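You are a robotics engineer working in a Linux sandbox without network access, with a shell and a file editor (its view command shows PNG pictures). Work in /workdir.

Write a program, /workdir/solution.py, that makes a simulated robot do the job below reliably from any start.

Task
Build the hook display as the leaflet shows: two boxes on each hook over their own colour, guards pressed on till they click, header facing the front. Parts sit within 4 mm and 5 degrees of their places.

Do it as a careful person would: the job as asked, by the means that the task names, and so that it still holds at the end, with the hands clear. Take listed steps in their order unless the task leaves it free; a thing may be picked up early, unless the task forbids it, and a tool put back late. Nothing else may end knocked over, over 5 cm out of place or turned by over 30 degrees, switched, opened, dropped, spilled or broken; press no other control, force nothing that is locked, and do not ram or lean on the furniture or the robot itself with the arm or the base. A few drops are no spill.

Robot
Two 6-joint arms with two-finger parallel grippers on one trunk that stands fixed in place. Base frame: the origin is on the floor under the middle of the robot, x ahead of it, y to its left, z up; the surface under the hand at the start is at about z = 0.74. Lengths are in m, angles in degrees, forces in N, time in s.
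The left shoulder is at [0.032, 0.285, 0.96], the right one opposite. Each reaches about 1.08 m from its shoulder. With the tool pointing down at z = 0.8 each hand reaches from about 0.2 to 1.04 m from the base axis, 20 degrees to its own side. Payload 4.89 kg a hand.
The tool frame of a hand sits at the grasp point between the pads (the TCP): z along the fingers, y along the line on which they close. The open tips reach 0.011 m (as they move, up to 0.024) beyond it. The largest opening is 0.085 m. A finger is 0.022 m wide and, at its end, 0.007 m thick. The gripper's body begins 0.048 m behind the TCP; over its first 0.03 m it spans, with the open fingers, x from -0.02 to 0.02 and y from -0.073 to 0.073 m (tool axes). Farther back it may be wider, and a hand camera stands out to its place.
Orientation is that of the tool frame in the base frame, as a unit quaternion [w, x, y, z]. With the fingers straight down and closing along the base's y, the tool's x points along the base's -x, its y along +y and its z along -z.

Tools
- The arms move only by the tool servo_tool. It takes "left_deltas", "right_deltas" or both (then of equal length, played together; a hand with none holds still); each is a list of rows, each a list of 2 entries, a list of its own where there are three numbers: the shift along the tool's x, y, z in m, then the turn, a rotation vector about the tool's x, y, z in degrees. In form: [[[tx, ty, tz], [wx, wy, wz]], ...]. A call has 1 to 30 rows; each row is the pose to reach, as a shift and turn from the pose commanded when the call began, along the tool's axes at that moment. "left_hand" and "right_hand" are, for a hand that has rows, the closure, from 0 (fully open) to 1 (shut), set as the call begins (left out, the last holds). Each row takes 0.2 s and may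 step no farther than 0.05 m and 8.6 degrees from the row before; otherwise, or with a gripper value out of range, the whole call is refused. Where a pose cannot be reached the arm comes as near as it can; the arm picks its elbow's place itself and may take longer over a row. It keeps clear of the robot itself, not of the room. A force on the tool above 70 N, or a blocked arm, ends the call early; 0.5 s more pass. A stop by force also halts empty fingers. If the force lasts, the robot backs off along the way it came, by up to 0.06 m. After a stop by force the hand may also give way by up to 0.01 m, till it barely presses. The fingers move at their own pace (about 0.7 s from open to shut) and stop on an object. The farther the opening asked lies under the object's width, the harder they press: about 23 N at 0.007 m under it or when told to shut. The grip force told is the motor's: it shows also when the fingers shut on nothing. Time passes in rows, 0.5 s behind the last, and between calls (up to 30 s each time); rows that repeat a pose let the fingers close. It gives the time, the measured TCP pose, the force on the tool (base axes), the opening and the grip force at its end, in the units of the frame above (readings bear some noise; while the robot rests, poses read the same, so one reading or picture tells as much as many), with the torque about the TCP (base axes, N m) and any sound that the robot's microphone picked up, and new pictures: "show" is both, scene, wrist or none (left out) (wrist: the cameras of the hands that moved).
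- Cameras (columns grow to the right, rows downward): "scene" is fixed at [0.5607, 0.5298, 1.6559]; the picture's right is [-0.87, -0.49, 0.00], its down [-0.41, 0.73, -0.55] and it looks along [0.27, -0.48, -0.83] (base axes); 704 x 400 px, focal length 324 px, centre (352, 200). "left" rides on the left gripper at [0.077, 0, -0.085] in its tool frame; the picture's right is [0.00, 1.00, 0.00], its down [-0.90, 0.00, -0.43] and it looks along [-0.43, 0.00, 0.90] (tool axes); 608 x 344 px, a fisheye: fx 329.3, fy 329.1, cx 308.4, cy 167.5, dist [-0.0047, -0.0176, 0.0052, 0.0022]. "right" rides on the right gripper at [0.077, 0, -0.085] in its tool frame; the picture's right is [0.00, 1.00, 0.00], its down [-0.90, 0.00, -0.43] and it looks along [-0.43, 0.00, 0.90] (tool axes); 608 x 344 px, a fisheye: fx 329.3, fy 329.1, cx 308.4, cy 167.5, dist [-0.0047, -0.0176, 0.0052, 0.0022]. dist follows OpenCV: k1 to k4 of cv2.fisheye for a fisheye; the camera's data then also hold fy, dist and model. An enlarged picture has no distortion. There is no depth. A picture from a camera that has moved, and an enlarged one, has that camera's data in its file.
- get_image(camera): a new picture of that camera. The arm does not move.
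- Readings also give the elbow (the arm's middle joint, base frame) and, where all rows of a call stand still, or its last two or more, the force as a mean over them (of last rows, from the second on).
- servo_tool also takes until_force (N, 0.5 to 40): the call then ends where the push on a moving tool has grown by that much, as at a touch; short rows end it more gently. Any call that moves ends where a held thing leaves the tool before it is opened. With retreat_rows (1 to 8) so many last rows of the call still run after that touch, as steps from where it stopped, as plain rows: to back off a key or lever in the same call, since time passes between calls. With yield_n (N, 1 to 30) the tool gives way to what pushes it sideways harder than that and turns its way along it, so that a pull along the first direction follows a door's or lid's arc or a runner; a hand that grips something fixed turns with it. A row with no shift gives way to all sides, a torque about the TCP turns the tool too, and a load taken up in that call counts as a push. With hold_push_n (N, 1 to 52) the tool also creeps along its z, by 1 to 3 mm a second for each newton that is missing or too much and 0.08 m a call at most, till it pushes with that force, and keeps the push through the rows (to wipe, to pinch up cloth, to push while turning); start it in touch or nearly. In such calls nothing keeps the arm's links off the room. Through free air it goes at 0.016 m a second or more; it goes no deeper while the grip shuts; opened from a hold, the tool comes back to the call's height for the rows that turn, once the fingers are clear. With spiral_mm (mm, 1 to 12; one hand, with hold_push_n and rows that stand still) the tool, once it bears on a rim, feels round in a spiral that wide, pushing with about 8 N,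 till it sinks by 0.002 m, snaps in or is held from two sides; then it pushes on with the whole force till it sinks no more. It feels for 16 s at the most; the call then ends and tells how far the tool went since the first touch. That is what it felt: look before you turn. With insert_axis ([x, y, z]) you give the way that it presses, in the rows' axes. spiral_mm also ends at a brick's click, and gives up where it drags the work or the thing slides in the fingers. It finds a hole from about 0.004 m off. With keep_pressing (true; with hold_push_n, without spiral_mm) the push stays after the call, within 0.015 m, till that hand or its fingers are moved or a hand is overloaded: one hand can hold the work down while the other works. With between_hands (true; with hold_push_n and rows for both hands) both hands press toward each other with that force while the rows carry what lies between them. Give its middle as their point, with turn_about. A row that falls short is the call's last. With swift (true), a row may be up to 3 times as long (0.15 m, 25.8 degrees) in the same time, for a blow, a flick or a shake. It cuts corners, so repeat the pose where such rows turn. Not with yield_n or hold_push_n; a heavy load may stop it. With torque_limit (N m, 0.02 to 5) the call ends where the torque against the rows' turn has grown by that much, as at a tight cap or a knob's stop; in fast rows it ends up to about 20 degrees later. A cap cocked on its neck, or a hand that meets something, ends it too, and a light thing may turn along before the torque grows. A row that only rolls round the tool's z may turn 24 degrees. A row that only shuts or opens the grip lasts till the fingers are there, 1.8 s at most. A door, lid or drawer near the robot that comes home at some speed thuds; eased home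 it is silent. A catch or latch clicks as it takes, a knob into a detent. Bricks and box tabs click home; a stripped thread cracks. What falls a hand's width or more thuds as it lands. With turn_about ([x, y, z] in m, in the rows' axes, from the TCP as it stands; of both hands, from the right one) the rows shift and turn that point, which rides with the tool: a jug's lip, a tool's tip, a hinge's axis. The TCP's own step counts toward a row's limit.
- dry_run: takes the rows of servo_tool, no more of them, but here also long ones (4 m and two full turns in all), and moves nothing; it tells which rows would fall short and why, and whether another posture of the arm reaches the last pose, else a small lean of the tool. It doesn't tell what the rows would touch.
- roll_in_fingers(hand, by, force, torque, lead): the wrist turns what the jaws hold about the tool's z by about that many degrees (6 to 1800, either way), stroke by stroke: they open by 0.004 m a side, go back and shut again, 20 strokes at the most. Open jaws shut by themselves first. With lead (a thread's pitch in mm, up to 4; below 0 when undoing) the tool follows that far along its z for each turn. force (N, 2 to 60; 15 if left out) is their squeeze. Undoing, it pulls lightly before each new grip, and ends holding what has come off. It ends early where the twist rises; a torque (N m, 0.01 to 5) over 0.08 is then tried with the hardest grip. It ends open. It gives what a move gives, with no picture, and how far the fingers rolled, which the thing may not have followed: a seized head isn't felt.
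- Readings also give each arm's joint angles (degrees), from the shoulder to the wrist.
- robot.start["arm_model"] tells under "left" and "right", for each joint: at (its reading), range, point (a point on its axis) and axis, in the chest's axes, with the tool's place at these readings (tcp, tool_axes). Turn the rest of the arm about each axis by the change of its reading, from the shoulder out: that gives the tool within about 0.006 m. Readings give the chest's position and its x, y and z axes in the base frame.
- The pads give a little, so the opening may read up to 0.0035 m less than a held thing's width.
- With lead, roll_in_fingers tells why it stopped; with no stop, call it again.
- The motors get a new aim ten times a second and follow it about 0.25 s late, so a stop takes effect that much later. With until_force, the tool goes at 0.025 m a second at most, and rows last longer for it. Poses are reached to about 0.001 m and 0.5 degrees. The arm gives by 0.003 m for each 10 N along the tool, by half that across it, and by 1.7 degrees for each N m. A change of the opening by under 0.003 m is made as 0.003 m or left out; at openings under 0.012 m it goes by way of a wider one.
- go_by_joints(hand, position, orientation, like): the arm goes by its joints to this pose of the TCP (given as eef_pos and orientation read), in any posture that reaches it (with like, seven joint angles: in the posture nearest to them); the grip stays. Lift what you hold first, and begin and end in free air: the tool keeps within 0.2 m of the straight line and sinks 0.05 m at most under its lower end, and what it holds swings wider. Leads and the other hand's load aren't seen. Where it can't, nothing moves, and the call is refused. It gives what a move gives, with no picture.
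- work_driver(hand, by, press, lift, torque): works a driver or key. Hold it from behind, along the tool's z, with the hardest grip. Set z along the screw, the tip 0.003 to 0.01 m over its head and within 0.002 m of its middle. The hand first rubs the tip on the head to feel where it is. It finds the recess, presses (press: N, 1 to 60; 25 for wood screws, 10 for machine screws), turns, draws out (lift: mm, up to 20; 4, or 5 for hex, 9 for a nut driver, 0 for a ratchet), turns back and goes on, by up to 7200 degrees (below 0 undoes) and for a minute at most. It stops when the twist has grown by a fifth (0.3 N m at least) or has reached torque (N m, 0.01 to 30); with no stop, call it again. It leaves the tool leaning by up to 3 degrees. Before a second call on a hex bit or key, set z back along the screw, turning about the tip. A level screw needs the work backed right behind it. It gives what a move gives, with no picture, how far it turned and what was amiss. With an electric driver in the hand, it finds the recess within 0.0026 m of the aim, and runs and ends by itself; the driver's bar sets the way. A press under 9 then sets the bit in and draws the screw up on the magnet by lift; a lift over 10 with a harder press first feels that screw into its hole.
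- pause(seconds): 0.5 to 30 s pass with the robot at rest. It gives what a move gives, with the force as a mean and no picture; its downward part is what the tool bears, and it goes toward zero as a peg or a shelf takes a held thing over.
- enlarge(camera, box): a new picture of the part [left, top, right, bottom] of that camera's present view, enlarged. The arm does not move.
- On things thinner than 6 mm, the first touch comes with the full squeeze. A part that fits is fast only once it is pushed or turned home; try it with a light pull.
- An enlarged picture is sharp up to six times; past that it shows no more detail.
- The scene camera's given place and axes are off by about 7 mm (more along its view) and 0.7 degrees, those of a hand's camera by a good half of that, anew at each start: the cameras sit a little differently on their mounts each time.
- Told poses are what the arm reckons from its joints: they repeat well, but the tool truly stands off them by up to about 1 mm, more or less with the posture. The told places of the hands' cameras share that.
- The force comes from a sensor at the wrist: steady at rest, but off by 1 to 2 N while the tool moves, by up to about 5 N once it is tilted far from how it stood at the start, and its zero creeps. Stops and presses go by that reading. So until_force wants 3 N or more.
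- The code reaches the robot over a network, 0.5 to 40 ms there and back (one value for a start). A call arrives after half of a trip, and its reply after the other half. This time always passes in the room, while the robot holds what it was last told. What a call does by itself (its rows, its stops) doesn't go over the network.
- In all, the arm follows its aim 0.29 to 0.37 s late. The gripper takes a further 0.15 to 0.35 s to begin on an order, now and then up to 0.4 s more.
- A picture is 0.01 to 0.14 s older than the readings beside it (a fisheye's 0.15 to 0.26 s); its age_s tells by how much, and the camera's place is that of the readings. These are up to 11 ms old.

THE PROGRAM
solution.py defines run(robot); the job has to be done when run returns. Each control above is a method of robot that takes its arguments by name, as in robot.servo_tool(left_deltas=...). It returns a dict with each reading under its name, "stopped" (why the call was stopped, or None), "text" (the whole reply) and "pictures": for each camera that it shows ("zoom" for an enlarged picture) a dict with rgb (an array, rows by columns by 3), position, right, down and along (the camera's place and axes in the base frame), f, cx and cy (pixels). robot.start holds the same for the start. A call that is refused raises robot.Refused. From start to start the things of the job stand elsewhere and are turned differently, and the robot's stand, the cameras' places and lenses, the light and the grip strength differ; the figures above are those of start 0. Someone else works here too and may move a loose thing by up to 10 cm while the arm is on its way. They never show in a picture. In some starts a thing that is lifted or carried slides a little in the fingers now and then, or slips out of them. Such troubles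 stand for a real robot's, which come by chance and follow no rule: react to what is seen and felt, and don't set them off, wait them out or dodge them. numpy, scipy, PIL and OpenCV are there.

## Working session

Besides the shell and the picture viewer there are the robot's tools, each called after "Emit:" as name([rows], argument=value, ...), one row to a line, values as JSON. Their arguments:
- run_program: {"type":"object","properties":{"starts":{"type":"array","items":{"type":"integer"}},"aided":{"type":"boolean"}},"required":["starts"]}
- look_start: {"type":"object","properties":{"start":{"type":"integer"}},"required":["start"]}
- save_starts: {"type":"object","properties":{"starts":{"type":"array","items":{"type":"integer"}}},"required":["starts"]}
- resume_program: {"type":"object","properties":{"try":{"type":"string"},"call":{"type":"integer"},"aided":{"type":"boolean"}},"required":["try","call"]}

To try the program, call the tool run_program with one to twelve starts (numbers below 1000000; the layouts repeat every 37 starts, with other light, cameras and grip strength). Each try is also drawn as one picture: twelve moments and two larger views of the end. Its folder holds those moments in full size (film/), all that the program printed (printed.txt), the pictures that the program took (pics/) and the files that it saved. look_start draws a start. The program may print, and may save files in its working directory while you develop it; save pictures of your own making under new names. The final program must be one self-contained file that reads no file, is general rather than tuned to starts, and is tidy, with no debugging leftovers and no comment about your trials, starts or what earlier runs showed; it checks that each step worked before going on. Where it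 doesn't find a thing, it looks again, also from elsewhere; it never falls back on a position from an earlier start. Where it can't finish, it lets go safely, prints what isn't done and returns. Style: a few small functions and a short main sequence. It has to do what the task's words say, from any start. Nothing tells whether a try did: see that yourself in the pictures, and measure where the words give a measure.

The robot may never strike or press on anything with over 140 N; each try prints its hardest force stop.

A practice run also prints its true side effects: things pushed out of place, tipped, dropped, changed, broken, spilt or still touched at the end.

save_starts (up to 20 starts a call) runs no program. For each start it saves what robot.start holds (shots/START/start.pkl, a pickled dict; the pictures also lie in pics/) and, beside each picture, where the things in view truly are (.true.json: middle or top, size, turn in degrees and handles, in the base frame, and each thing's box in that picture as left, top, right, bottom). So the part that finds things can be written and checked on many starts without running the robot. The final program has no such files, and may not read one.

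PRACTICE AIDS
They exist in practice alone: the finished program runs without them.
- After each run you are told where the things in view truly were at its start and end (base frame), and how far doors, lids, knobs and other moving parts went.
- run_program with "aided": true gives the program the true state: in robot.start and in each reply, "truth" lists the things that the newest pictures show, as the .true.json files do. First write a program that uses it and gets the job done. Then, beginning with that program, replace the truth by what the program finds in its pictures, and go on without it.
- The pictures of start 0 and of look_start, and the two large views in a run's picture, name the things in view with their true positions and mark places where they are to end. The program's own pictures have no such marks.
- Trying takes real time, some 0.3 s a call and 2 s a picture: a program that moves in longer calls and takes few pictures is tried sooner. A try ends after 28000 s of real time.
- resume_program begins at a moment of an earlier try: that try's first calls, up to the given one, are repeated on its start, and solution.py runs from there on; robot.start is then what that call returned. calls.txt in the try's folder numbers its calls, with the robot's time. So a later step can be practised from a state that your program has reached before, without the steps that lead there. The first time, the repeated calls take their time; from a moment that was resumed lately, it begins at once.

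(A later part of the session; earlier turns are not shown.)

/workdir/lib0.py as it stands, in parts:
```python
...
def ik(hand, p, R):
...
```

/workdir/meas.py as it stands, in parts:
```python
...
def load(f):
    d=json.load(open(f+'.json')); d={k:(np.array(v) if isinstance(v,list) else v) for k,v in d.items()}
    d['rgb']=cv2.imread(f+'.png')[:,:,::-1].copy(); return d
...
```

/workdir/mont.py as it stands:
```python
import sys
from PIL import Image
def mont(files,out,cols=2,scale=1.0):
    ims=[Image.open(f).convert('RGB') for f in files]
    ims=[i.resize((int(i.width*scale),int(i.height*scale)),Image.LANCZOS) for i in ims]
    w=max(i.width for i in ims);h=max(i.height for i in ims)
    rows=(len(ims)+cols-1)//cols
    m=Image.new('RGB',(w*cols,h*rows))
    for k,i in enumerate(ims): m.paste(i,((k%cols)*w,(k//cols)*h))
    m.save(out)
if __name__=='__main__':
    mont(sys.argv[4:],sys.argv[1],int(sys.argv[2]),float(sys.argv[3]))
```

View /workdir/v/m.png

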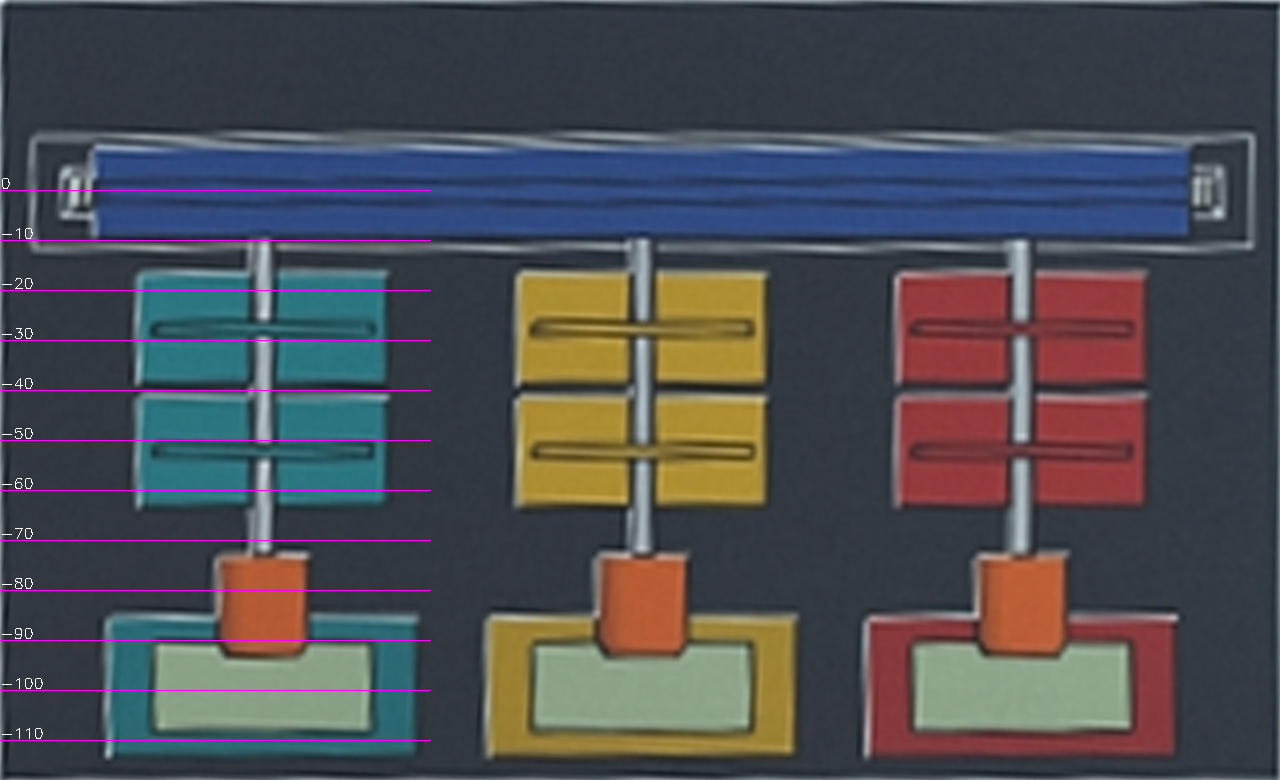

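```bash
cd /workdir && python3 - <<'E'
import pickle, numpy as np
for s in (0,7):
    st=pickle.load(open(f'shots/{s}/start.pkl','rb'))
    if s==0:
        for h in ('left','right'):
            m=st['arm_model'][h]
            print(h,{k:v for k,v in m.items() if k!='joints'} if isinstance(m,dict) else m)
            if isinstance(m,dict):
                for j in m.get('joints',[]): print('  ',j)
    print(st['chest position'], st['left_eef_pos'], st['right_eef_pos'])
    print({k:(v if k!='rgb' else v.shape) for k,v in st['pictures']['left'].items()})
for s in range(20):
    st=pickle.load(open(f'shots/{s}/start.pkl','rb'))
    print(s, st['left_eef_pos'], st['right_eef_pos'], st['left_orientation'], np.round(st['pictures']['scene']['position'],2), round(st['pictures']['left']['f'],1), st['chest position'])
E
cat runs/012_start5/pics/171_zoom.json
```

```text
left {'at': [11.6, 2.78, 0.0, 98.12, 100.91, 89.99, 11.59], 'range': [[-170.0, 170.0], [-95.0, 112.0], [0.0, 0.0], [2.0, 164.0], [-66.0, 273.0], [-170.0, 170.0], [-175.0, 175.0]], 'point': [[0.06, 0.42, 0.0], [0.0322, 0.2848, 0.0], [0.0322, 0.2848, 0.0], [0.0788, 0.409, 0.4245], [0.4559, 0.3316, 0.3503], [0.4303, 0.2072, 0.3503], [0.5283, 0.1871, 0.2503]], 'axis': [[0.0, 0.0, -1.0], [0.2011, 0.9796, 0.0], [0.0, 0.0, 0.0], [0.2011, 0.9796, 0.0], [-0.2011, -0.9796, 0.0], [0.9796, -0.2011, 0.0], [0.0, 0.0001, 1.0]], 'slides': [False, False, False, False, False, False, False], 'tcp': [0.5283, 0.187, 0.1083], 'tool_axes': [[-1.0, 0.0003, 0.0], [0.0003, 1.0, -0.0001], [0.0, -0.0001, -1.0]]}
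right {'at': [8.43, 19.83, 0.0, 81.11, 100.96, 89.99, 8.45], 'range': [[-170.0, 170.0], [-95.0, 112.0], [0.0, 0.0], [2.0, 164.0], [-66.0, 273.0], [-170.0, 170.0], [-175.0, 175.0]], 'point': [[0.06, -0.42, 0.0], [0.0398, -0.2835, 0.0], [0.0398, -0.2835, 0.0], [0.2016, -0.3919, 0.3998], [0.5823, -0.3355, 0.3254], [0.5637, -0.2099, 0.3254], [0.6626, -0.1952, 0.2255]], 'axis': [[0.0, 0.0, 1.0], [-0.1467, 0.9892, 0.0], [0.0, 0.0, 0.0], [-0.1467, 0.9892, 0.0], [0.1467, -0.9892, 0.0], [-0.9892, -0.1467, -0.0004], [0.0003, 0.0003, -1.0]], 'slides': [False, False, False, False, False, False, False], 'tcp': [0.6627, -0.1951, 0.0834], 'tool_axes': [[-1.0, 0.0002, -0.0003], [0.0002, 1.0, 0.0003], [0.0003, 0.0003, -1.0]]}
[0.0, 0.0002, 0.9602] [0.5284, 0.1869, 1.0683] [0.6628, -0.195, 1.0434]
{'position': array([0.4519, 0.1871, 1.1529]), 'right': array([-4.0e-04,  1.0e+00, -1.1e-03]), 'down': array([9.030e-01, 9.000e-04, 4.297e-01]), 'along': array([ 4.297e-01, -8.000e-04, -9.030e-01]), 'f': 329.3, 'cx': 308.4, 'cy': 167.5, 'fy': 329.1, 'dist': array([-0.0047, -0.0176,  0.0052,  0.0022]), 'model': 'fisheye', 'age_s': 0.177, 'rgb': (344, 608, 3)}
[0.0001, -0.0, 0.96] [0.5307, 0.182, 1.0934] [0.5992, -0.2439, 1.0825]
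{'position': array([0.4544, 0.1819, 1.1781]), 'right': array([-0.0013,  1.    , -0.0013]), 'down': array([0.9022, 0.0017, 0.4312]), 'along': array([ 4.312e-01, -6.000e-04, -9.022e-01]), 'f': 329.3, 'cx': 308.4, 'cy': 167.5, 'fy': 329.1, 'dist': array([-0.0047, -0.0176,  0.0052,  0.0022]), 'model': 'fisheye', 'age_s': 0.185, 'rgb': (344, 608, 3)}
0 [0.5284, 0.1869, 1.0683] [0.6628, -0.195, 1.0434] [0.0, 0.0, 1.0, 0.0] [0.56 0.53 1.66] 329.3 [0.0, 0.0002, 0.9602]
1 [0.5144, 0.2217, 1.0714] [0.62, -0.3347, 1.0019] [-0.001, 0.0, 1.0, 0.0] [0.31 0.53 1.91] 329.3 [-0.0002, -0.0, 0.96]
2 [0.6019, 0.1938, 1.0621] [0.5967, -0.367, 1.0325] [0.0, -0.001, 1.0, 0.0] [ 0.51 -0.21  1.81] 329.3 [0.0001, 0.0, 0.9601]
3 [0.5699, 0.3347, 1.0656] [0.6224, -0.2482, 1.0685] [0.0, 0.0, 1.0, 0.0] [ 0.56 -0.04  1.89] 329.3 [-0.0001, 0.0, 0.96]
4 [0.6031, 0.2643, 1.0502] [0.6362, -0.247, 1.0146] [0.0, 0.0, 1.0, 0.0] [ 0.51 -0.94  1.87] 329.3 [0.0, 0.0, 0.9601]
5 [0.6639, 0.2959, 1.0904] [0.628, -0.2773, 1.0718] [0.0, 0.0, 1.0, 0.0] [0.47 0.02 1.77] 329.3 [0.0001, 0.0002, 0.9601]
6 [0.6068, 0.3388, 1.011] [0.5677, -0.2272, 1.0103] [0.0, 0.001, 1.0, 0.0] [ 0.6  -0.68  1.45] 329.3 [0.0001, -0.0001, 0.9601]
7 [0.5307, 0.182, 1.0934] [0.5992, -0.2439, 1.0825] [0.0, -0.001, 1.0, -0.001] [0.43 0.04 1.81] 329.3 [0.0001, -0.0, 0.96]
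8 [0.5287, 0.1859, 1.0667] [0.5922, -0.346, 1.0] [0.0, 0.0, 1.0, 0.0] [ 0.56 -0.75  1.63] 329.3 [0.0, -0.0001, 0.96]
9 [0.5926, 0.29, 1.0066] [0.3938, -0.6151, 1.0114] [0.001, 0.0, 1.0, 0.0] [ 0.56 -0.79  1.72] 329.3 [-0.0001, -0.0001, 0.9599]
10 [0.6411, 0.2362, 1.0475] [0.6762, -0.3119, 0.998] [0.0, 0.0, 1.0, 0.0] [ 0.69 -0.2   1.85] 329.3 [0.0001, 0.0001, 0.96]
11 [0.6254, 0.3189, 1.0397] [0.5487, -0.1134, 1.0092] [0.0, 0.0, 1.0, 0.0] [ 0.44 -0.66  1.45] 329.3 [-0.0, 0.0, 0.9601]
12 [0.5628, 0.1911, 1.0776] [0.5538, -0.2294, 1.0039] [0.0, 0.0, 1.0, 0.0] [ 0.66 -0.73  1.53] 329.3 [0.0001, 0.0002, 0.9599]
13 [0.5407, 0.1494, 1.0088] [0.5489, -0.2324, 1.0341] [0.001, 0.0, 1.0, 0.0] [0.57 0.65 1.95] 329.3 [0.0001, 0.0001, 0.9599]
14 [0.6443, 0.159, 1.0161] [0.6401, -0.2889, 1.0434] [0.001, 0.0, 1.0, 0.0] [ 0.55 -0.56  1.68] 329.3 [0.0, -0.0001, 0.9601]
15 [0.6277, 0.1994, 1.0424] [0.6121, -0.2816, 1.0078] [0.0, 0.0, 1.0, 0.0] [ 0.54 -0.6   1.66] 329.3 [-0.0, -0.0, 0.9601]
16 [0.3955, 0.5972, 0.9951] [0.6487, -0.3665, 1.0972] [0.0, 0.0, 1.0, 0.0] [ 0.65 -0.96  1.32] 329.3 [0.0001, 0.0002, 0.9598]
17 [0.6116, 0.2586, 1.0725] [0.6226, -0.2828, 1.0309] [0.0, 0.0, 1.0, 0.0] [ 0.66 -0.64  1.58] 329.3 [0.0001, 0.0, 0.9601]
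18 [0.5662, 0.2429, 1.0736] [0.6102, -0.2537, 1.0691] [-0.001, 0.0, 1.0, 0.0] [ 0.52 -0.74  1.47] 329.3 [0.0, -0.0001, 0.9599]
19 [0.5326, 0.1744, 1.079] [0.6758, -0.4101, 1.0155] [0.0, 0.0, 1.0, 0.0] [ 0.59 -0.23  1.82] 329.3 [0.0003, -0.0001, 0.9601]
{"position": [0.5556, -0.0508, 1.0002], "right": [0.0007, 1.0, -0.0027], "down": [0.3408, 0.0023, 0.9402], "along": [0.9402, -0.0016, -0.3408], "f": 568.2, "cx": 304.8, "cy": 302.7, "age_s": 0.252}
```

```bash
cd /workdir && python3 mont.py v/m.png 3 0.75 $(for s in 1 4 8 11 16 17; do echo shots/$s/pics/000_scene.png; done; for s in 1 4 8; do echo shots/$s/pics/000_left.png; done;  for s in 1 4 8; do echo shots/$s/pics/000_right.png; done)
```

```text
(no output)
```

View /workdir/v/m.png

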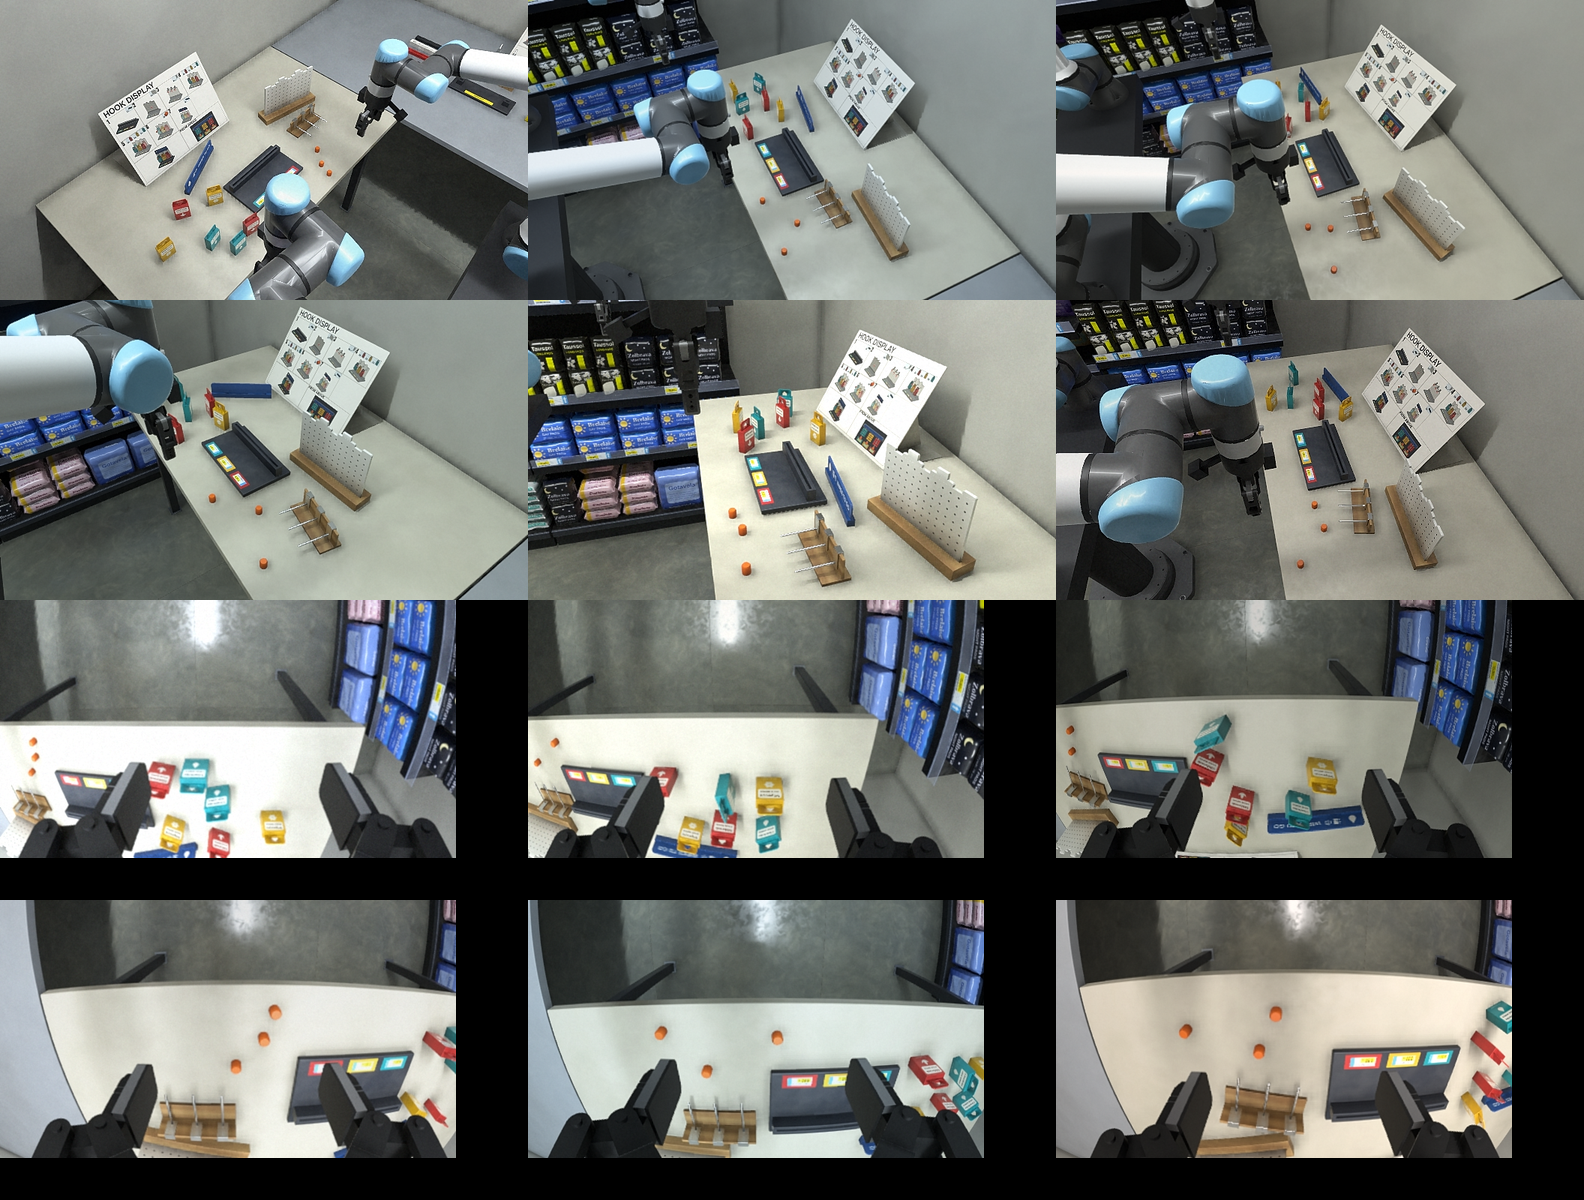

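```bash
mkdir -p /workdir/src && cd /workdir/src && cat > a_geometry.py <<'E'
"""Builds the hook display: panel, hooks, boxes, guards and header, in the leaflet's order.

Poses are 4x4 matrices in metres. A cuboid is the 4x4 matrix that maps the cube [-1, 1]^3 onto it.
Each part's own frame has x pointing to the back of the finished display, y to the left and z up.
"""
import itertools

import cv2
import numpy as np
from scipy.optimize import least_squares
from scipy.spatial import ConvexHull
from scipy.spatial.transform import Rotation

X, Y, Z = np.eye(3)
MM = 0.001
TABLE = 0.74
norm, inv = np.linalg.norm, np.linalg.inv


class Trouble(Exception):
    """A step did not work."""


# ---------------------------------------------------------------- geometry

def pose(position=(0, 0, 0), rotvec=(0, 0, 0)):
    """One pose, or a stack of poses if the arguments are stacks."""
    position, rotvec = np.broadcast_arrays(np.asarray(position, float), np.asarray(rotvec, float))
    T = np.tile(np.eye(4), position.shape[:-1] + (1, 1))
    T[..., :3, :3] = Rotation.from_rotvec(rotvec.copy()).as_matrix()
    T[..., :3, 3] = position
    return T


def shift(x=0, y=0, z=0):
    """A translation given in millimetres."""
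    T = np.eye(4)
    T[:3, 3] = x * MM, y * MM, z * MM
    return T


def turn(axis, degrees):
    return pose(rotvec=np.multiply.outer(np.radians(degrees), axis))


def rotvec_of(T):
    return Rotation.from_matrix(T[..., :3, :3]).as_rotvec()


def apply(T, points):
    return points @ T[..., :3, :3].swapaxes(-1, -2) + (T[..., None, :3, 3] if T.ndim > 2 else T[:3, 3])


def unit(v):
    return v / (norm(v, axis=-1, keepdims=True) + 1e-12)


def apart(A, B):
    """Distance in metres and angle in degrees between two poses."""
    return norm(A[:3, 3] - B[:3, 3]), np.degrees(norm(rotvec_of(inv(A) @ B)))


def between(A, B, share):
    """Poses on the straight way from A to B."""
    share = np.asarray(share, float)[..., None]
    T = A @ pose(rotvec=share * rotvec_of(inv(A) @ B))
    T[..., :3, 3] = A[:3, 3] + share * (B[:3, 3] - A[:3, 3])
    return T


def block(x0, x1, y0, y1, z0, z1):
    """A cuboid given by its limits in millimetres."""
    half = np.abs([x1 - x0, y1 - y0, z1 - z0]) * MM / 2
    return shift((x0 + x1) / 2, (y0 + y1) / 2, (z0 + z1) / 2) @ np.diag([*half, 1])


def bar(p, q, across, half_across, half_thick, overhang=0.0):
    """A cuboid that runs from p to q."""
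    along = unit(q - p)
    third = along[[1, 2, 0]] * across[[2, 0, 1]] - along[[2, 0, 1]] * across[[1, 2, 0]]
    T = np.eye(4)
    T[:3] = np.array([along * (norm(q - p) / 2 + overhang), across * half_across, third * half_thick, (p + q) / 2]).T
    return T


def corners(cuboids):
    return apply(np.reshape(cuboids, (-1, 4, 4)), np.array(list(itertools.product((-1.0, 1.0), repeat=3)))).reshape(-1, 3)


def clearance(a, b, enough=0.03):
    """The least gap between two stacks of cuboids, by separating axes; negative where they overlap."""
    offset = b[None, :, :3, 3] - a[:, None, :3, 3]
    extent = np.abs(a[:, None, :3, :3]).sum(-1) + np.abs(b[:, :3, :3]).sum(-1)
    i, j = np.nonzero((np.abs(offset) - extent).max(-1) < enough)
    if not len(i):
        return enough
    A, B = a[i, :3, :3], b[j, :3, :3]
    u, v = unit(A.swapaxes(1, 2)), unit(B.swapaxes(1, 2))
    axes = np.concatenate([u, v, np.cross(u[:, :, None], v[:, None]).reshape(-1, 9, 3)], 1)
    axes = np.where(norm(axes, axis=-1, keepdims=True) < 1e-4, u[:, :1], unit(axes))
    gaps = np.abs(axes @ offset[i, j, :, None])[..., 0] - np.abs(axes @ A).sum(-1) - np.abs(axes @ B).sum(-1)
    return min(enough, gaps.max(1).min())


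def hidden(eye, points, cuboids, slack=0.002):
    """Which points lie behind one of the cuboids, seen from the eye."""
    if not len(cuboids):
        return np.zeros(len(points), bool)
    local = inv(cuboids)
    start = apply(local, eye[None])
    ray = apply(local, points) - start + 1e-12
    near, far = (-np.sign(ray) - start) / ray, (np.sign(ray) - start) / ray
    length = norm(points - eye, axis=1)
    inside = np.minimum(far.min(-1), 1) - np.maximum(near.max(-1), 0)
    return (inside * length > slack).any(0)

E
cat > b_arm.py <<'E'

# ---------------------------------------------------------------- the arms

UPPER_ARM, FOREARM, WRIST_ASIDE, WRIST_LINK, HAND_LENGTH = 0.425, 0.392, 0.134, 0.1, 0.242
WIDEST = 0.085
POINT_DOWN = np.diag([-1.0, 1.0, -1.0, 1.0])
CAMERA = shift(77, 0, -85)
MIRROR = np.diag([1.0, -1.0, 1.0, 1.0])
HAND_BODY = np.array([block(-17, 17, -21, 21, -75, -51), block(-22, 22, -44, 44, -105, -72),
                      block(-39, 39, -39, 39, -165, -100), block(-60, -35, -19, 19, -132, -86),
                      shift(84, 0, -103) @ turn(Y, -25.5) @ block(-19, 19, -20, 20, -19, 19),
                      block(38, 75, -8, 8, -136, -108), block(-46, 46, -46, 46, -305, -165)])


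def fingertip(gap):
    """How far the fingers reach beyond the TCP at this opening."""
    return np.interp(gap / MM, [0, 26, 50, 60, 66, 85], [24, 23.8, 20.9, 18.8, 17.2, 11]) * MM


def hand_cuboids(gap):
    half, tip = gap / MM / 2, fingertip(gap) / MM
    root, knuckle = np.array([0, half + 7, tip - 44]) * MM, np.array([0, half + 30, tip - 50]) * MM
    finger = np.array([block(-11, 11, half, half + 7.5, tip - 38, tip - 2), block(-8, 8, half, half + 7.5, tip - 4, tip),
                       block(-9, 9, half + 7, half + 13.5, tip - 45, tip - 6),
                       bar(root, knuckle, X, 0.015, 0.007), bar(root, np.array([0, 0.013, -0.082]), X, 0.02, 0.006),
                       bar(knuckle, np.array([0, 0.058 + 0.1 * gap, -0.067 - 0.3 * gap]), X, 0.017, 0.008, 0.007)])
    return np.concatenate([finger, MIRROR @ finger, HAND_BODY])


class Arm:
    """One arm: its kinematics, its shape and its moves."""

    def __init__(self, robot, name):
        self.robot, self.name = robot, name
        self.side = 1 if name == 'left' else -1
        self.base = np.array([0.06, 0.42 * self.side, 0.96])
        self.home = pose([0.5, 0.4 * self.side, 1.1]) @ POINT_DOWN
        self.mount_error = np.zeros(6)
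        self.read(robot.start)
        self.aim = self.tool

    def joints(self, T):
        """Azimuth, shoulder, elbow, hand pitch, hand yaw and roll for a tool pose; None if out of reach."""
        wrist = T[:3, 3] - HAND_LENGTH * T[:3, 2] - self.base
        radius = np.hypot(wrist[0], wrist[1])
        if radius < 0.25:
            return None
        azimuth = np.arctan2(wrist[1], wrist[0]) + self.side * np.arcsin(WRIST_ASIDE / radius)
        c, s = np.cos(azimuth), np.sin(azimuth)
        x, _, z = (np.array([[c, s, 0], [-s, c, 0], [0, 0, 1]]) @ T[:3, :3]).T
        pitch, yaw = np.arctan2(-z[0], -z[2]), np.arccos(np.clip(-self.side * z[1], -1, 1))
        out = c * wrist[0] + s * wrist[1] - WRIST_LINK * np.cos(pitch)
        up = wrist[2] + WRIST_LINK * np.sin(pitch)
        bend = (out ** 2 + up ** 2 - UPPER_ARM ** 2 - FOREARM ** 2) / (2 * UPPER_ARM * FOREARM)
        if not -0.85 < bend < 0.96:
            return None
        elbow = np.arccos(bend)
        shoulder = np.arctan2(out, up) - np.arctan2(FOREARM * np.sin(elbow), UPPER_ARM + FOREARM * bend)
        link = np.array([np.cos(pitch), 0, -np.sin(pitch)])
        roll = np.arctan2(self.side * link @ np.cross(x, z), -link @ x)
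        within = np.degrees([shoulder + elbow - pitch, yaw, roll, pitch])
        if np.any(within < [-20, 17, -170, -110]) or np.any(within > [250, 160, 170, 110]):
            return None
        return np.array([azimuth, shoulder, elbow, pitch, yaw, roll])

    def skeleton(self, q):
        """The arm's sideways axis and its joints' places, from the elbow to the wrist."""
        azimuth, shoulder, elbow, pitch = q[:4]
        out = np.array([np.cos(azimuth), np.sin(azimuth), 0])
        inward = self.side * np.array([out[1], -out[0], 0])
        a = self.base + UPPER_ARM * (np.sin(shoulder) * out + np.cos(shoulder) * Z)
        b = a + FOREARM * (np.sin(shoulder + elbow) * out + np.cos(shoulder + elbow) * Z)
        c = b + WRIST_ASIDE * inward
        return inward, a, b, c, c + WRIST_LINK * (np.cos(pitch) * out - np.sin(pitch) * Z)

    def tool_at(self, q):
        azimuth, _, _, pitch, yaw, roll = np.degrees(q)
        T = turn(Z, azimuth) @ turn(Y, pitch) @ turn(X, self.side * (yaw - 90)) @ POINT_DOWN @ turn(Z, self.side * roll)
        T[:3, 3] = self.skeleton(q)[-1] + HAND_LENGTH * T[:3, 2]
        return T

    def links(self, q):
        """Upper arm, forearm and the two wrist housings as cuboids."""
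        inward, a, b, c, d = self.skeleton(q)
        return np.array([bar(self.base + 0.138 * inward, a + 0.138 * inward, inward, 0.07, 0.06, 0.06),
                         bar(a, b, inward, 0.062, 0.05, 0.048),
                         bar(b, c, unit(d - c), 0.048, 0.048), bar(c, d, inward, 0.048, 0.048, 0.05)])

    def body(self):
        """The arm and its hand as they stand now."""
        hand = self.tool @ hand_cuboids(self.gap)
        q = self.joints(self.tool)
        return hand if q is None else np.concatenate([hand, self.links(q)])

    def read(self, reply):
        rotation = Rotation.from_quat(np.roll(reply[self.name + '_orientation'], -1))
        self.tool = pose(reply[self.name + '_eef_pos'], rotation.as_rotvec())
        self.force = np.array(reply[self.name + '_ft_force'], float)
        self.gap = float(reply[self.name + '_finger_gap'])
        self.heard = reply['text'].partition('heard:')[2]

    def servo(self, poses, gap=None, **options):
        """Goes through up to 30 poses; returns why it was stopped, or None."""
        steps = inv(self.aim) @ np.array(poses)
        options[self.name + '_deltas'] = np.stack([steps[:, :3, 3], np.degrees(rotvec_of(steps))], 1).tolist()
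        if gap is not None:
            options[self.name + '_hand'] = float(np.clip(1 - gap / WIDEST, 0, 1))
        force_before = self.force
        reply = self.robot.servo_tool(**options)
        self.read(reply)
        distance, angle = apart(poses[-1], self.tool)
        if reply['stopped'] or distance > 0.02 or angle > 5:
            self.aim = self.tool
            return reply['stopped'] or 'fell short'
        touching = norm(self.force - force_before) > 3 or norm(self.force) > 7
        self.aim = poses[-1] if touching else between(poses[-1], self.tool, 0.5)
        return None

    def follow(self, waypoints, step=0.04, gap=None, **options):
        """Goes along straight lines through the waypoints, at most one step a row, and settles."""
        rows, last = [], self.aim
        for T in waypoints:
            distance, angle = apart(last, T)
            count = max(1, int(np.ceil(max(distance / step, angle / 7.5))))
            rows += list(between(last, T, np.arange(1, count + 1) / count))
            last = T
        rows.append(last)
        for first in range(0, len(rows), 30):
            stopped = self.servo(rows[first:first + 30], gap, **options)
            if stopped:
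                return stopped
        return None

    def set_gap(self, gap):
        return self.servo([self.aim], gap)

E
cd /workdir && cat src/a_geometry.py src/b_arm.py > /tmp/t.py && cat >> /tmp/t.py <<'E'
import pickle, time, sys
sys.path.insert(0,'/workdir')
import lib0
class Rb: start=pickle.load(open('/workdir/shots/0/start.pkl','rb'))
rng=np.random.default_rng(0)
for n in ('left','right'):
    a=Arm(Rb,n); worst=0; k=0
    for i in range(500):
        T=pose([0.7,0,0.9]+rng.normal(size=3)*.1)@turn(Z,rng.uniform(-180,180))@turn(Y,rng.uniform(-70,70))@POINT_DOWN@turn(Z,rng.uniform(-180,180))
        q=a.joints(T)
        if q is None: continue
        k+=1; d=apart(a.tool_at(q),T); q0=lib0.ik(n,T[:3,3],T[:3,:3])[0]
        worst=max(worst,d[0]*1e3,d[1],abs(q0[6]-np.degrees(q[5])))
    print(n,k,worst, np.degrees(a.joints(a.tool)))
t=time.time()
for i in range(200): q=a.joints(a.tool)
print((time.time()-t)/200); t=time.time()
for i in range(200): a.links(q)
print((time.time()-t)/200); t=time.time()
for i in range(200): b=a.body()
print((time.time()-t)/200); t=time.time()
for i in range(200): clearance(b,b[:8])
print((time.time()-t)/200)
E
python3 /tmp/t.py
```

```text
left 349 179.8033636392161 [-11.6175   2.8092  98.1003  -0.      90.      11.6175]
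right 356 179.93989615267063 [ 8.448  19.8657 81.0616 -0.     90.      8.448 ]
5.5632591247558595e-05
0.00010458827018737793
0.0002628815174102783
0.0002042388916015625
```

```bash
cd /workdir && sed -i 's/turn(Z, self.side \* roll)/turn(Z, -self.side * roll)/' src/b_arm.py && sed -i 's/turn(Z, self.side \* roll)/turn(Z, -self.side * roll)/' /tmp/t.py && python3 /tmp/t.py | head -2; python3 mont.py v/m.png 4 0.62 runs/004_start5/pics/*zoom.png; ls runs/004_start5/pics/*.png runs/005_start5/pics/*.png | wc -l
```

```text
left 349 4.972820174300706e-13 [-11.6175   2.8092  98.1003  -0.      90.      11.6175]
right 356 4.969430220045889e-13 [ 8.448  19.8657 81.0616 -0.     90.      8.448 ]
39
```

View /workdir/v/m.png

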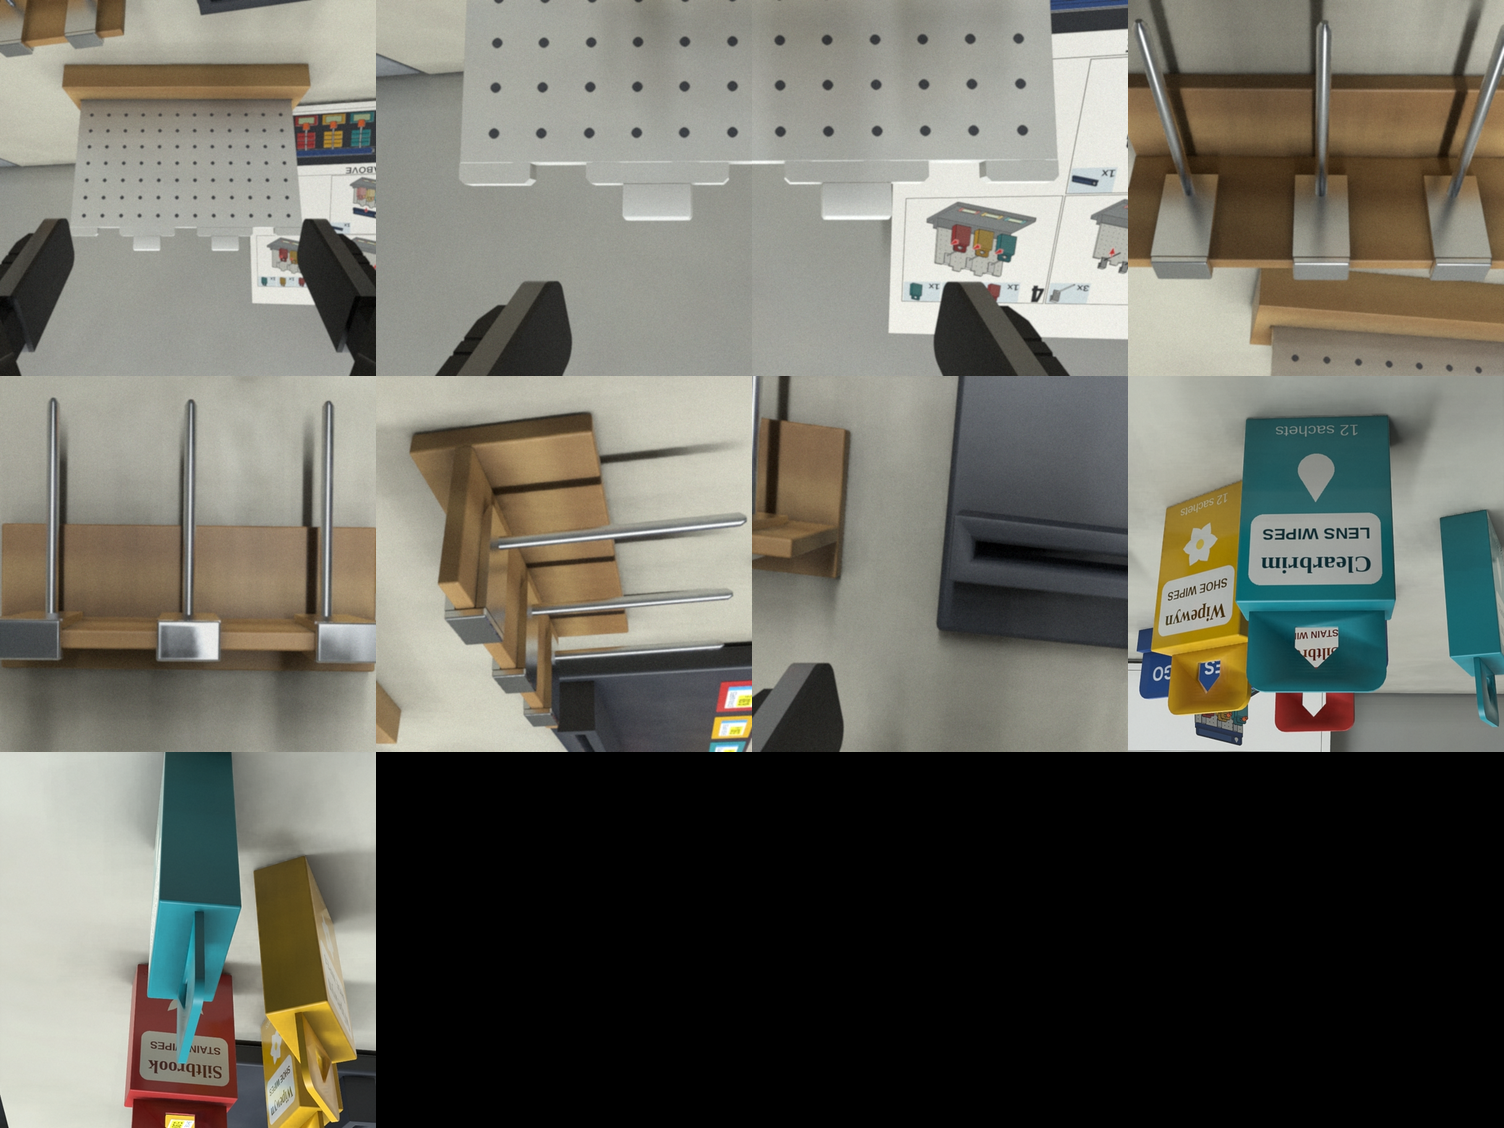

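```bash
cd /workdir/src && python3 - <<'E'
s=open('a_geometry.py').read()
s=s.replace("import itertools\n","import functools\nimport itertools\n")
open('a_geometry.py','w').write(s)
s=open('b_arm.py').read()
s=s.replace("def hand_cuboids(gap):","@functools.lru_cache(64)\ndef hand_cuboids(gap):")
s=s.rstrip('\n')+'''

    def room(self, T, gap, obstacles, load=None):
        """The clearance that the arm, its hand and its load have at a tool pose; negative where it cannot be."""
        q = self.joints(T)
        if q is None:
            return -1.0
        hand, links = T @ hand_cuboids(gap), self.links(q)
        carried = hand[:-1] if load is None else np.concatenate([hand[:-1], T @ load])
        return min(clearance(carried, obstacles), clearance(np.concatenate([hand[-1:], links]), obstacles) - 0.008,
                   clearance(carried, links[:2]))

    def room_along(self, waypoints, gap, obstacles, load=None):
        """The least clearance on the straight lines through the waypoints."""
        least = self.room(waypoints[0], gap, obstacles, load)
        for A, B in zip(waypoints, waypoints[1:]):
            count = int(apart(A, B)[0] / 0.012) + 1
            for T in between(A, B, np.arange(1, count + 1) / count):
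                if least < 0:
                    return least
                least = min(least, self.room(T, gap, obstacles, load))
        return least

    def swing(self, A, B, straight):
        """Poses from A to B that turn the hand by its joints, with the TCP on a straight line if asked."""
        qa, qb = self.joints(A), self.joints(B)
        if qa is None or qb is None:
            return None
        count = int(max(apart(A, B)[0] / 0.03, norm(np.degrees(qb - qa)[[0, 3, 4, 5]]) / 6.5)) + 1
        share = np.arange(1, count + 1) / count
        poses = np.array([self.tool_at(qa + s * (qb - qa)) for s in share])
        if straight:
            poses[:, :3, 3] = between(A, B, share)[:, :3, 3]
        return list(poses)

    def route(self, start, goal, gap, obstacles, load=None):
        """The lowest free way from start to goal as a list of poses, or None."""
        ends = [(T[:3, 3], self.room(T, gap, obstacles, load)) for T in (start, goal)]

        def free(T):
            wanted = min(0.016, *(room + 0.25 * norm(T[:3, 3] - p) for p, room in ends)) - 0.002
            return self.room(T, gap, obstacles, load) >= max(wanted, -0.01)

        def raised(T, height, back):
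            return pose(max(0, height - T[2, 3]) * Z + back * unit((self.base - T[:3, 3]) * [1, 1, 0])) @ T

        top = max(start[2, 3], goal[2, 3])
        heights = [0.0, top, top + 0.03, top + 0.06, top + 0.1, top + 0.15, top + 0.22]
        for (back_a, back_b), height, straight in itertools.product(
                ((0, 0), (0.07, 0), (0, 0.07), (0.07, 0.07), (0.16, 0.16)), heights, (True, False)):
            A, B = raised(start, height, back_a), raised(goal, height, back_b)
            legs = self.swing(start, A, True), self.swing(A, B, straight), self.swing(B, goal, True)
            if None not in legs:
                poses = legs[0] + [A] + legs[1] + [B] + legs[2]
                steady = all(map(free, poses[::4])) and all(map(free, poses))
                if steady and np.abs(np.diff([self.joints(T) for T in poses], axis=0)).max() < 0.45:
                    return poses
        return None
'''
open('b_arm.py','w').write(s)
E
cat > /workdir/exp.py <<'E'
import pickle
def viewpoints(target, distance, tilts):
    for azimuth, tilt, roll in itertools.product(range(-180, 180, 20), tilts, (0, 180)):
        yield (pose(target) @ turn(Z, azimuth) @ turn(Y, -tilt) @ POINT_DOWN @ turn(Z, roll)
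               @ pose(-distance * Z) @ turn(Y, 15) @ inv(CAMERA))
def run(robot):
    L, R = Arm(robot, 'left'), Arm(robot, 'right')
    data = []
    room = np.array([block(500, 1500, -1500, 1500, 600, 945), block(1050, 1500, -400, 600, 600, 1060)])
    def go(arm, T, obs):
        other = L if arm is R else R
        way = arm.route(arm.aim, T, 0.0, np.concatenate([obs, other.body()]))
        if way is None: print('no route'); return False
        s = arm.follow(way + way[-1:], gap=0.0)
        if s: print('stopped', s)
        return True
    def shot(arm, box):
        r = robot.enlarge(camera=arm.name, box=box)
        p = dict(r['pictures']['zoom']); p.update(arm=arm.name, tool=arm.tool, bodies=np.concatenate([L.body(), R.body()]), truth=r.get('truth'))
        data.append(p)
    def at(target, distance, azimuth, tilt, roll=0):
        return (pose(target) @ turn(Z, azimuth) @ turn(Y, -tilt) @ POINT_DOWN @ turn(Z, roll) @ pose(-distance * Z) @ turn(Y, 15) @ inv(CAMERA))
    go(L, L.home, room)
    go(R, at([0.85, -0.12, 0.74], 0.45, 10, 25), room); shot(R, [64, 0, 544, 260])
    truth = [t for t in (data[-1]['truth'] or []) + robot.start['truth'] if t['name'] == 'display foot']
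    F = np.array(truth[0]['centre'][:2] + [0.74]) if truth else np.array([0.895, -0.1, 0.74])
    for arm, off, az, tilt in ((R, (0.0, -0.2), 50, 30), (R, (0.05, -0.22), -25, 35), (L, (0.0, 0.2), -10, 20), (L, (0.02, 0.2), -65, 32), (L, (0.04, 0.22), 25, 35)):
        if arm is L and len(data) == 3: go(R, R.home, room)
        if go(arm, at(F + [*off, 0], 0.45, az, tilt), room): shot(arm, [64, 0, 544, 260])
    room2 = np.array([block(500, 1500, -1500, 1500, 600, 845), block(1050, 1500, -400, 600, 600, 1060), pose(F) @ block(100, 400, -600, 0, 0, 190)])
    for arm in (L, R):
        for az, tilt, roll in ((-25 * arm.side, 35, 0), (-60 * arm.side, 35, 0), (-40 * arm.side, 15, 180)):
            if go(arm, at(F + [-0.058, 0, 0.016], 0.24, az, tilt, roll), room2): shot(arm, [104, 0, 504, 260])
        go(arm, arm.home, room2)
    pickle.dump(data, open('views.pkl', 'wb'))
    print(len(data), [d['rgb'].shape for d in data[::6]])
E
cd /workdir; cat src/a_geometry.py src/b_arm.py exp.py > solution.py
```

```text
(no output)
```

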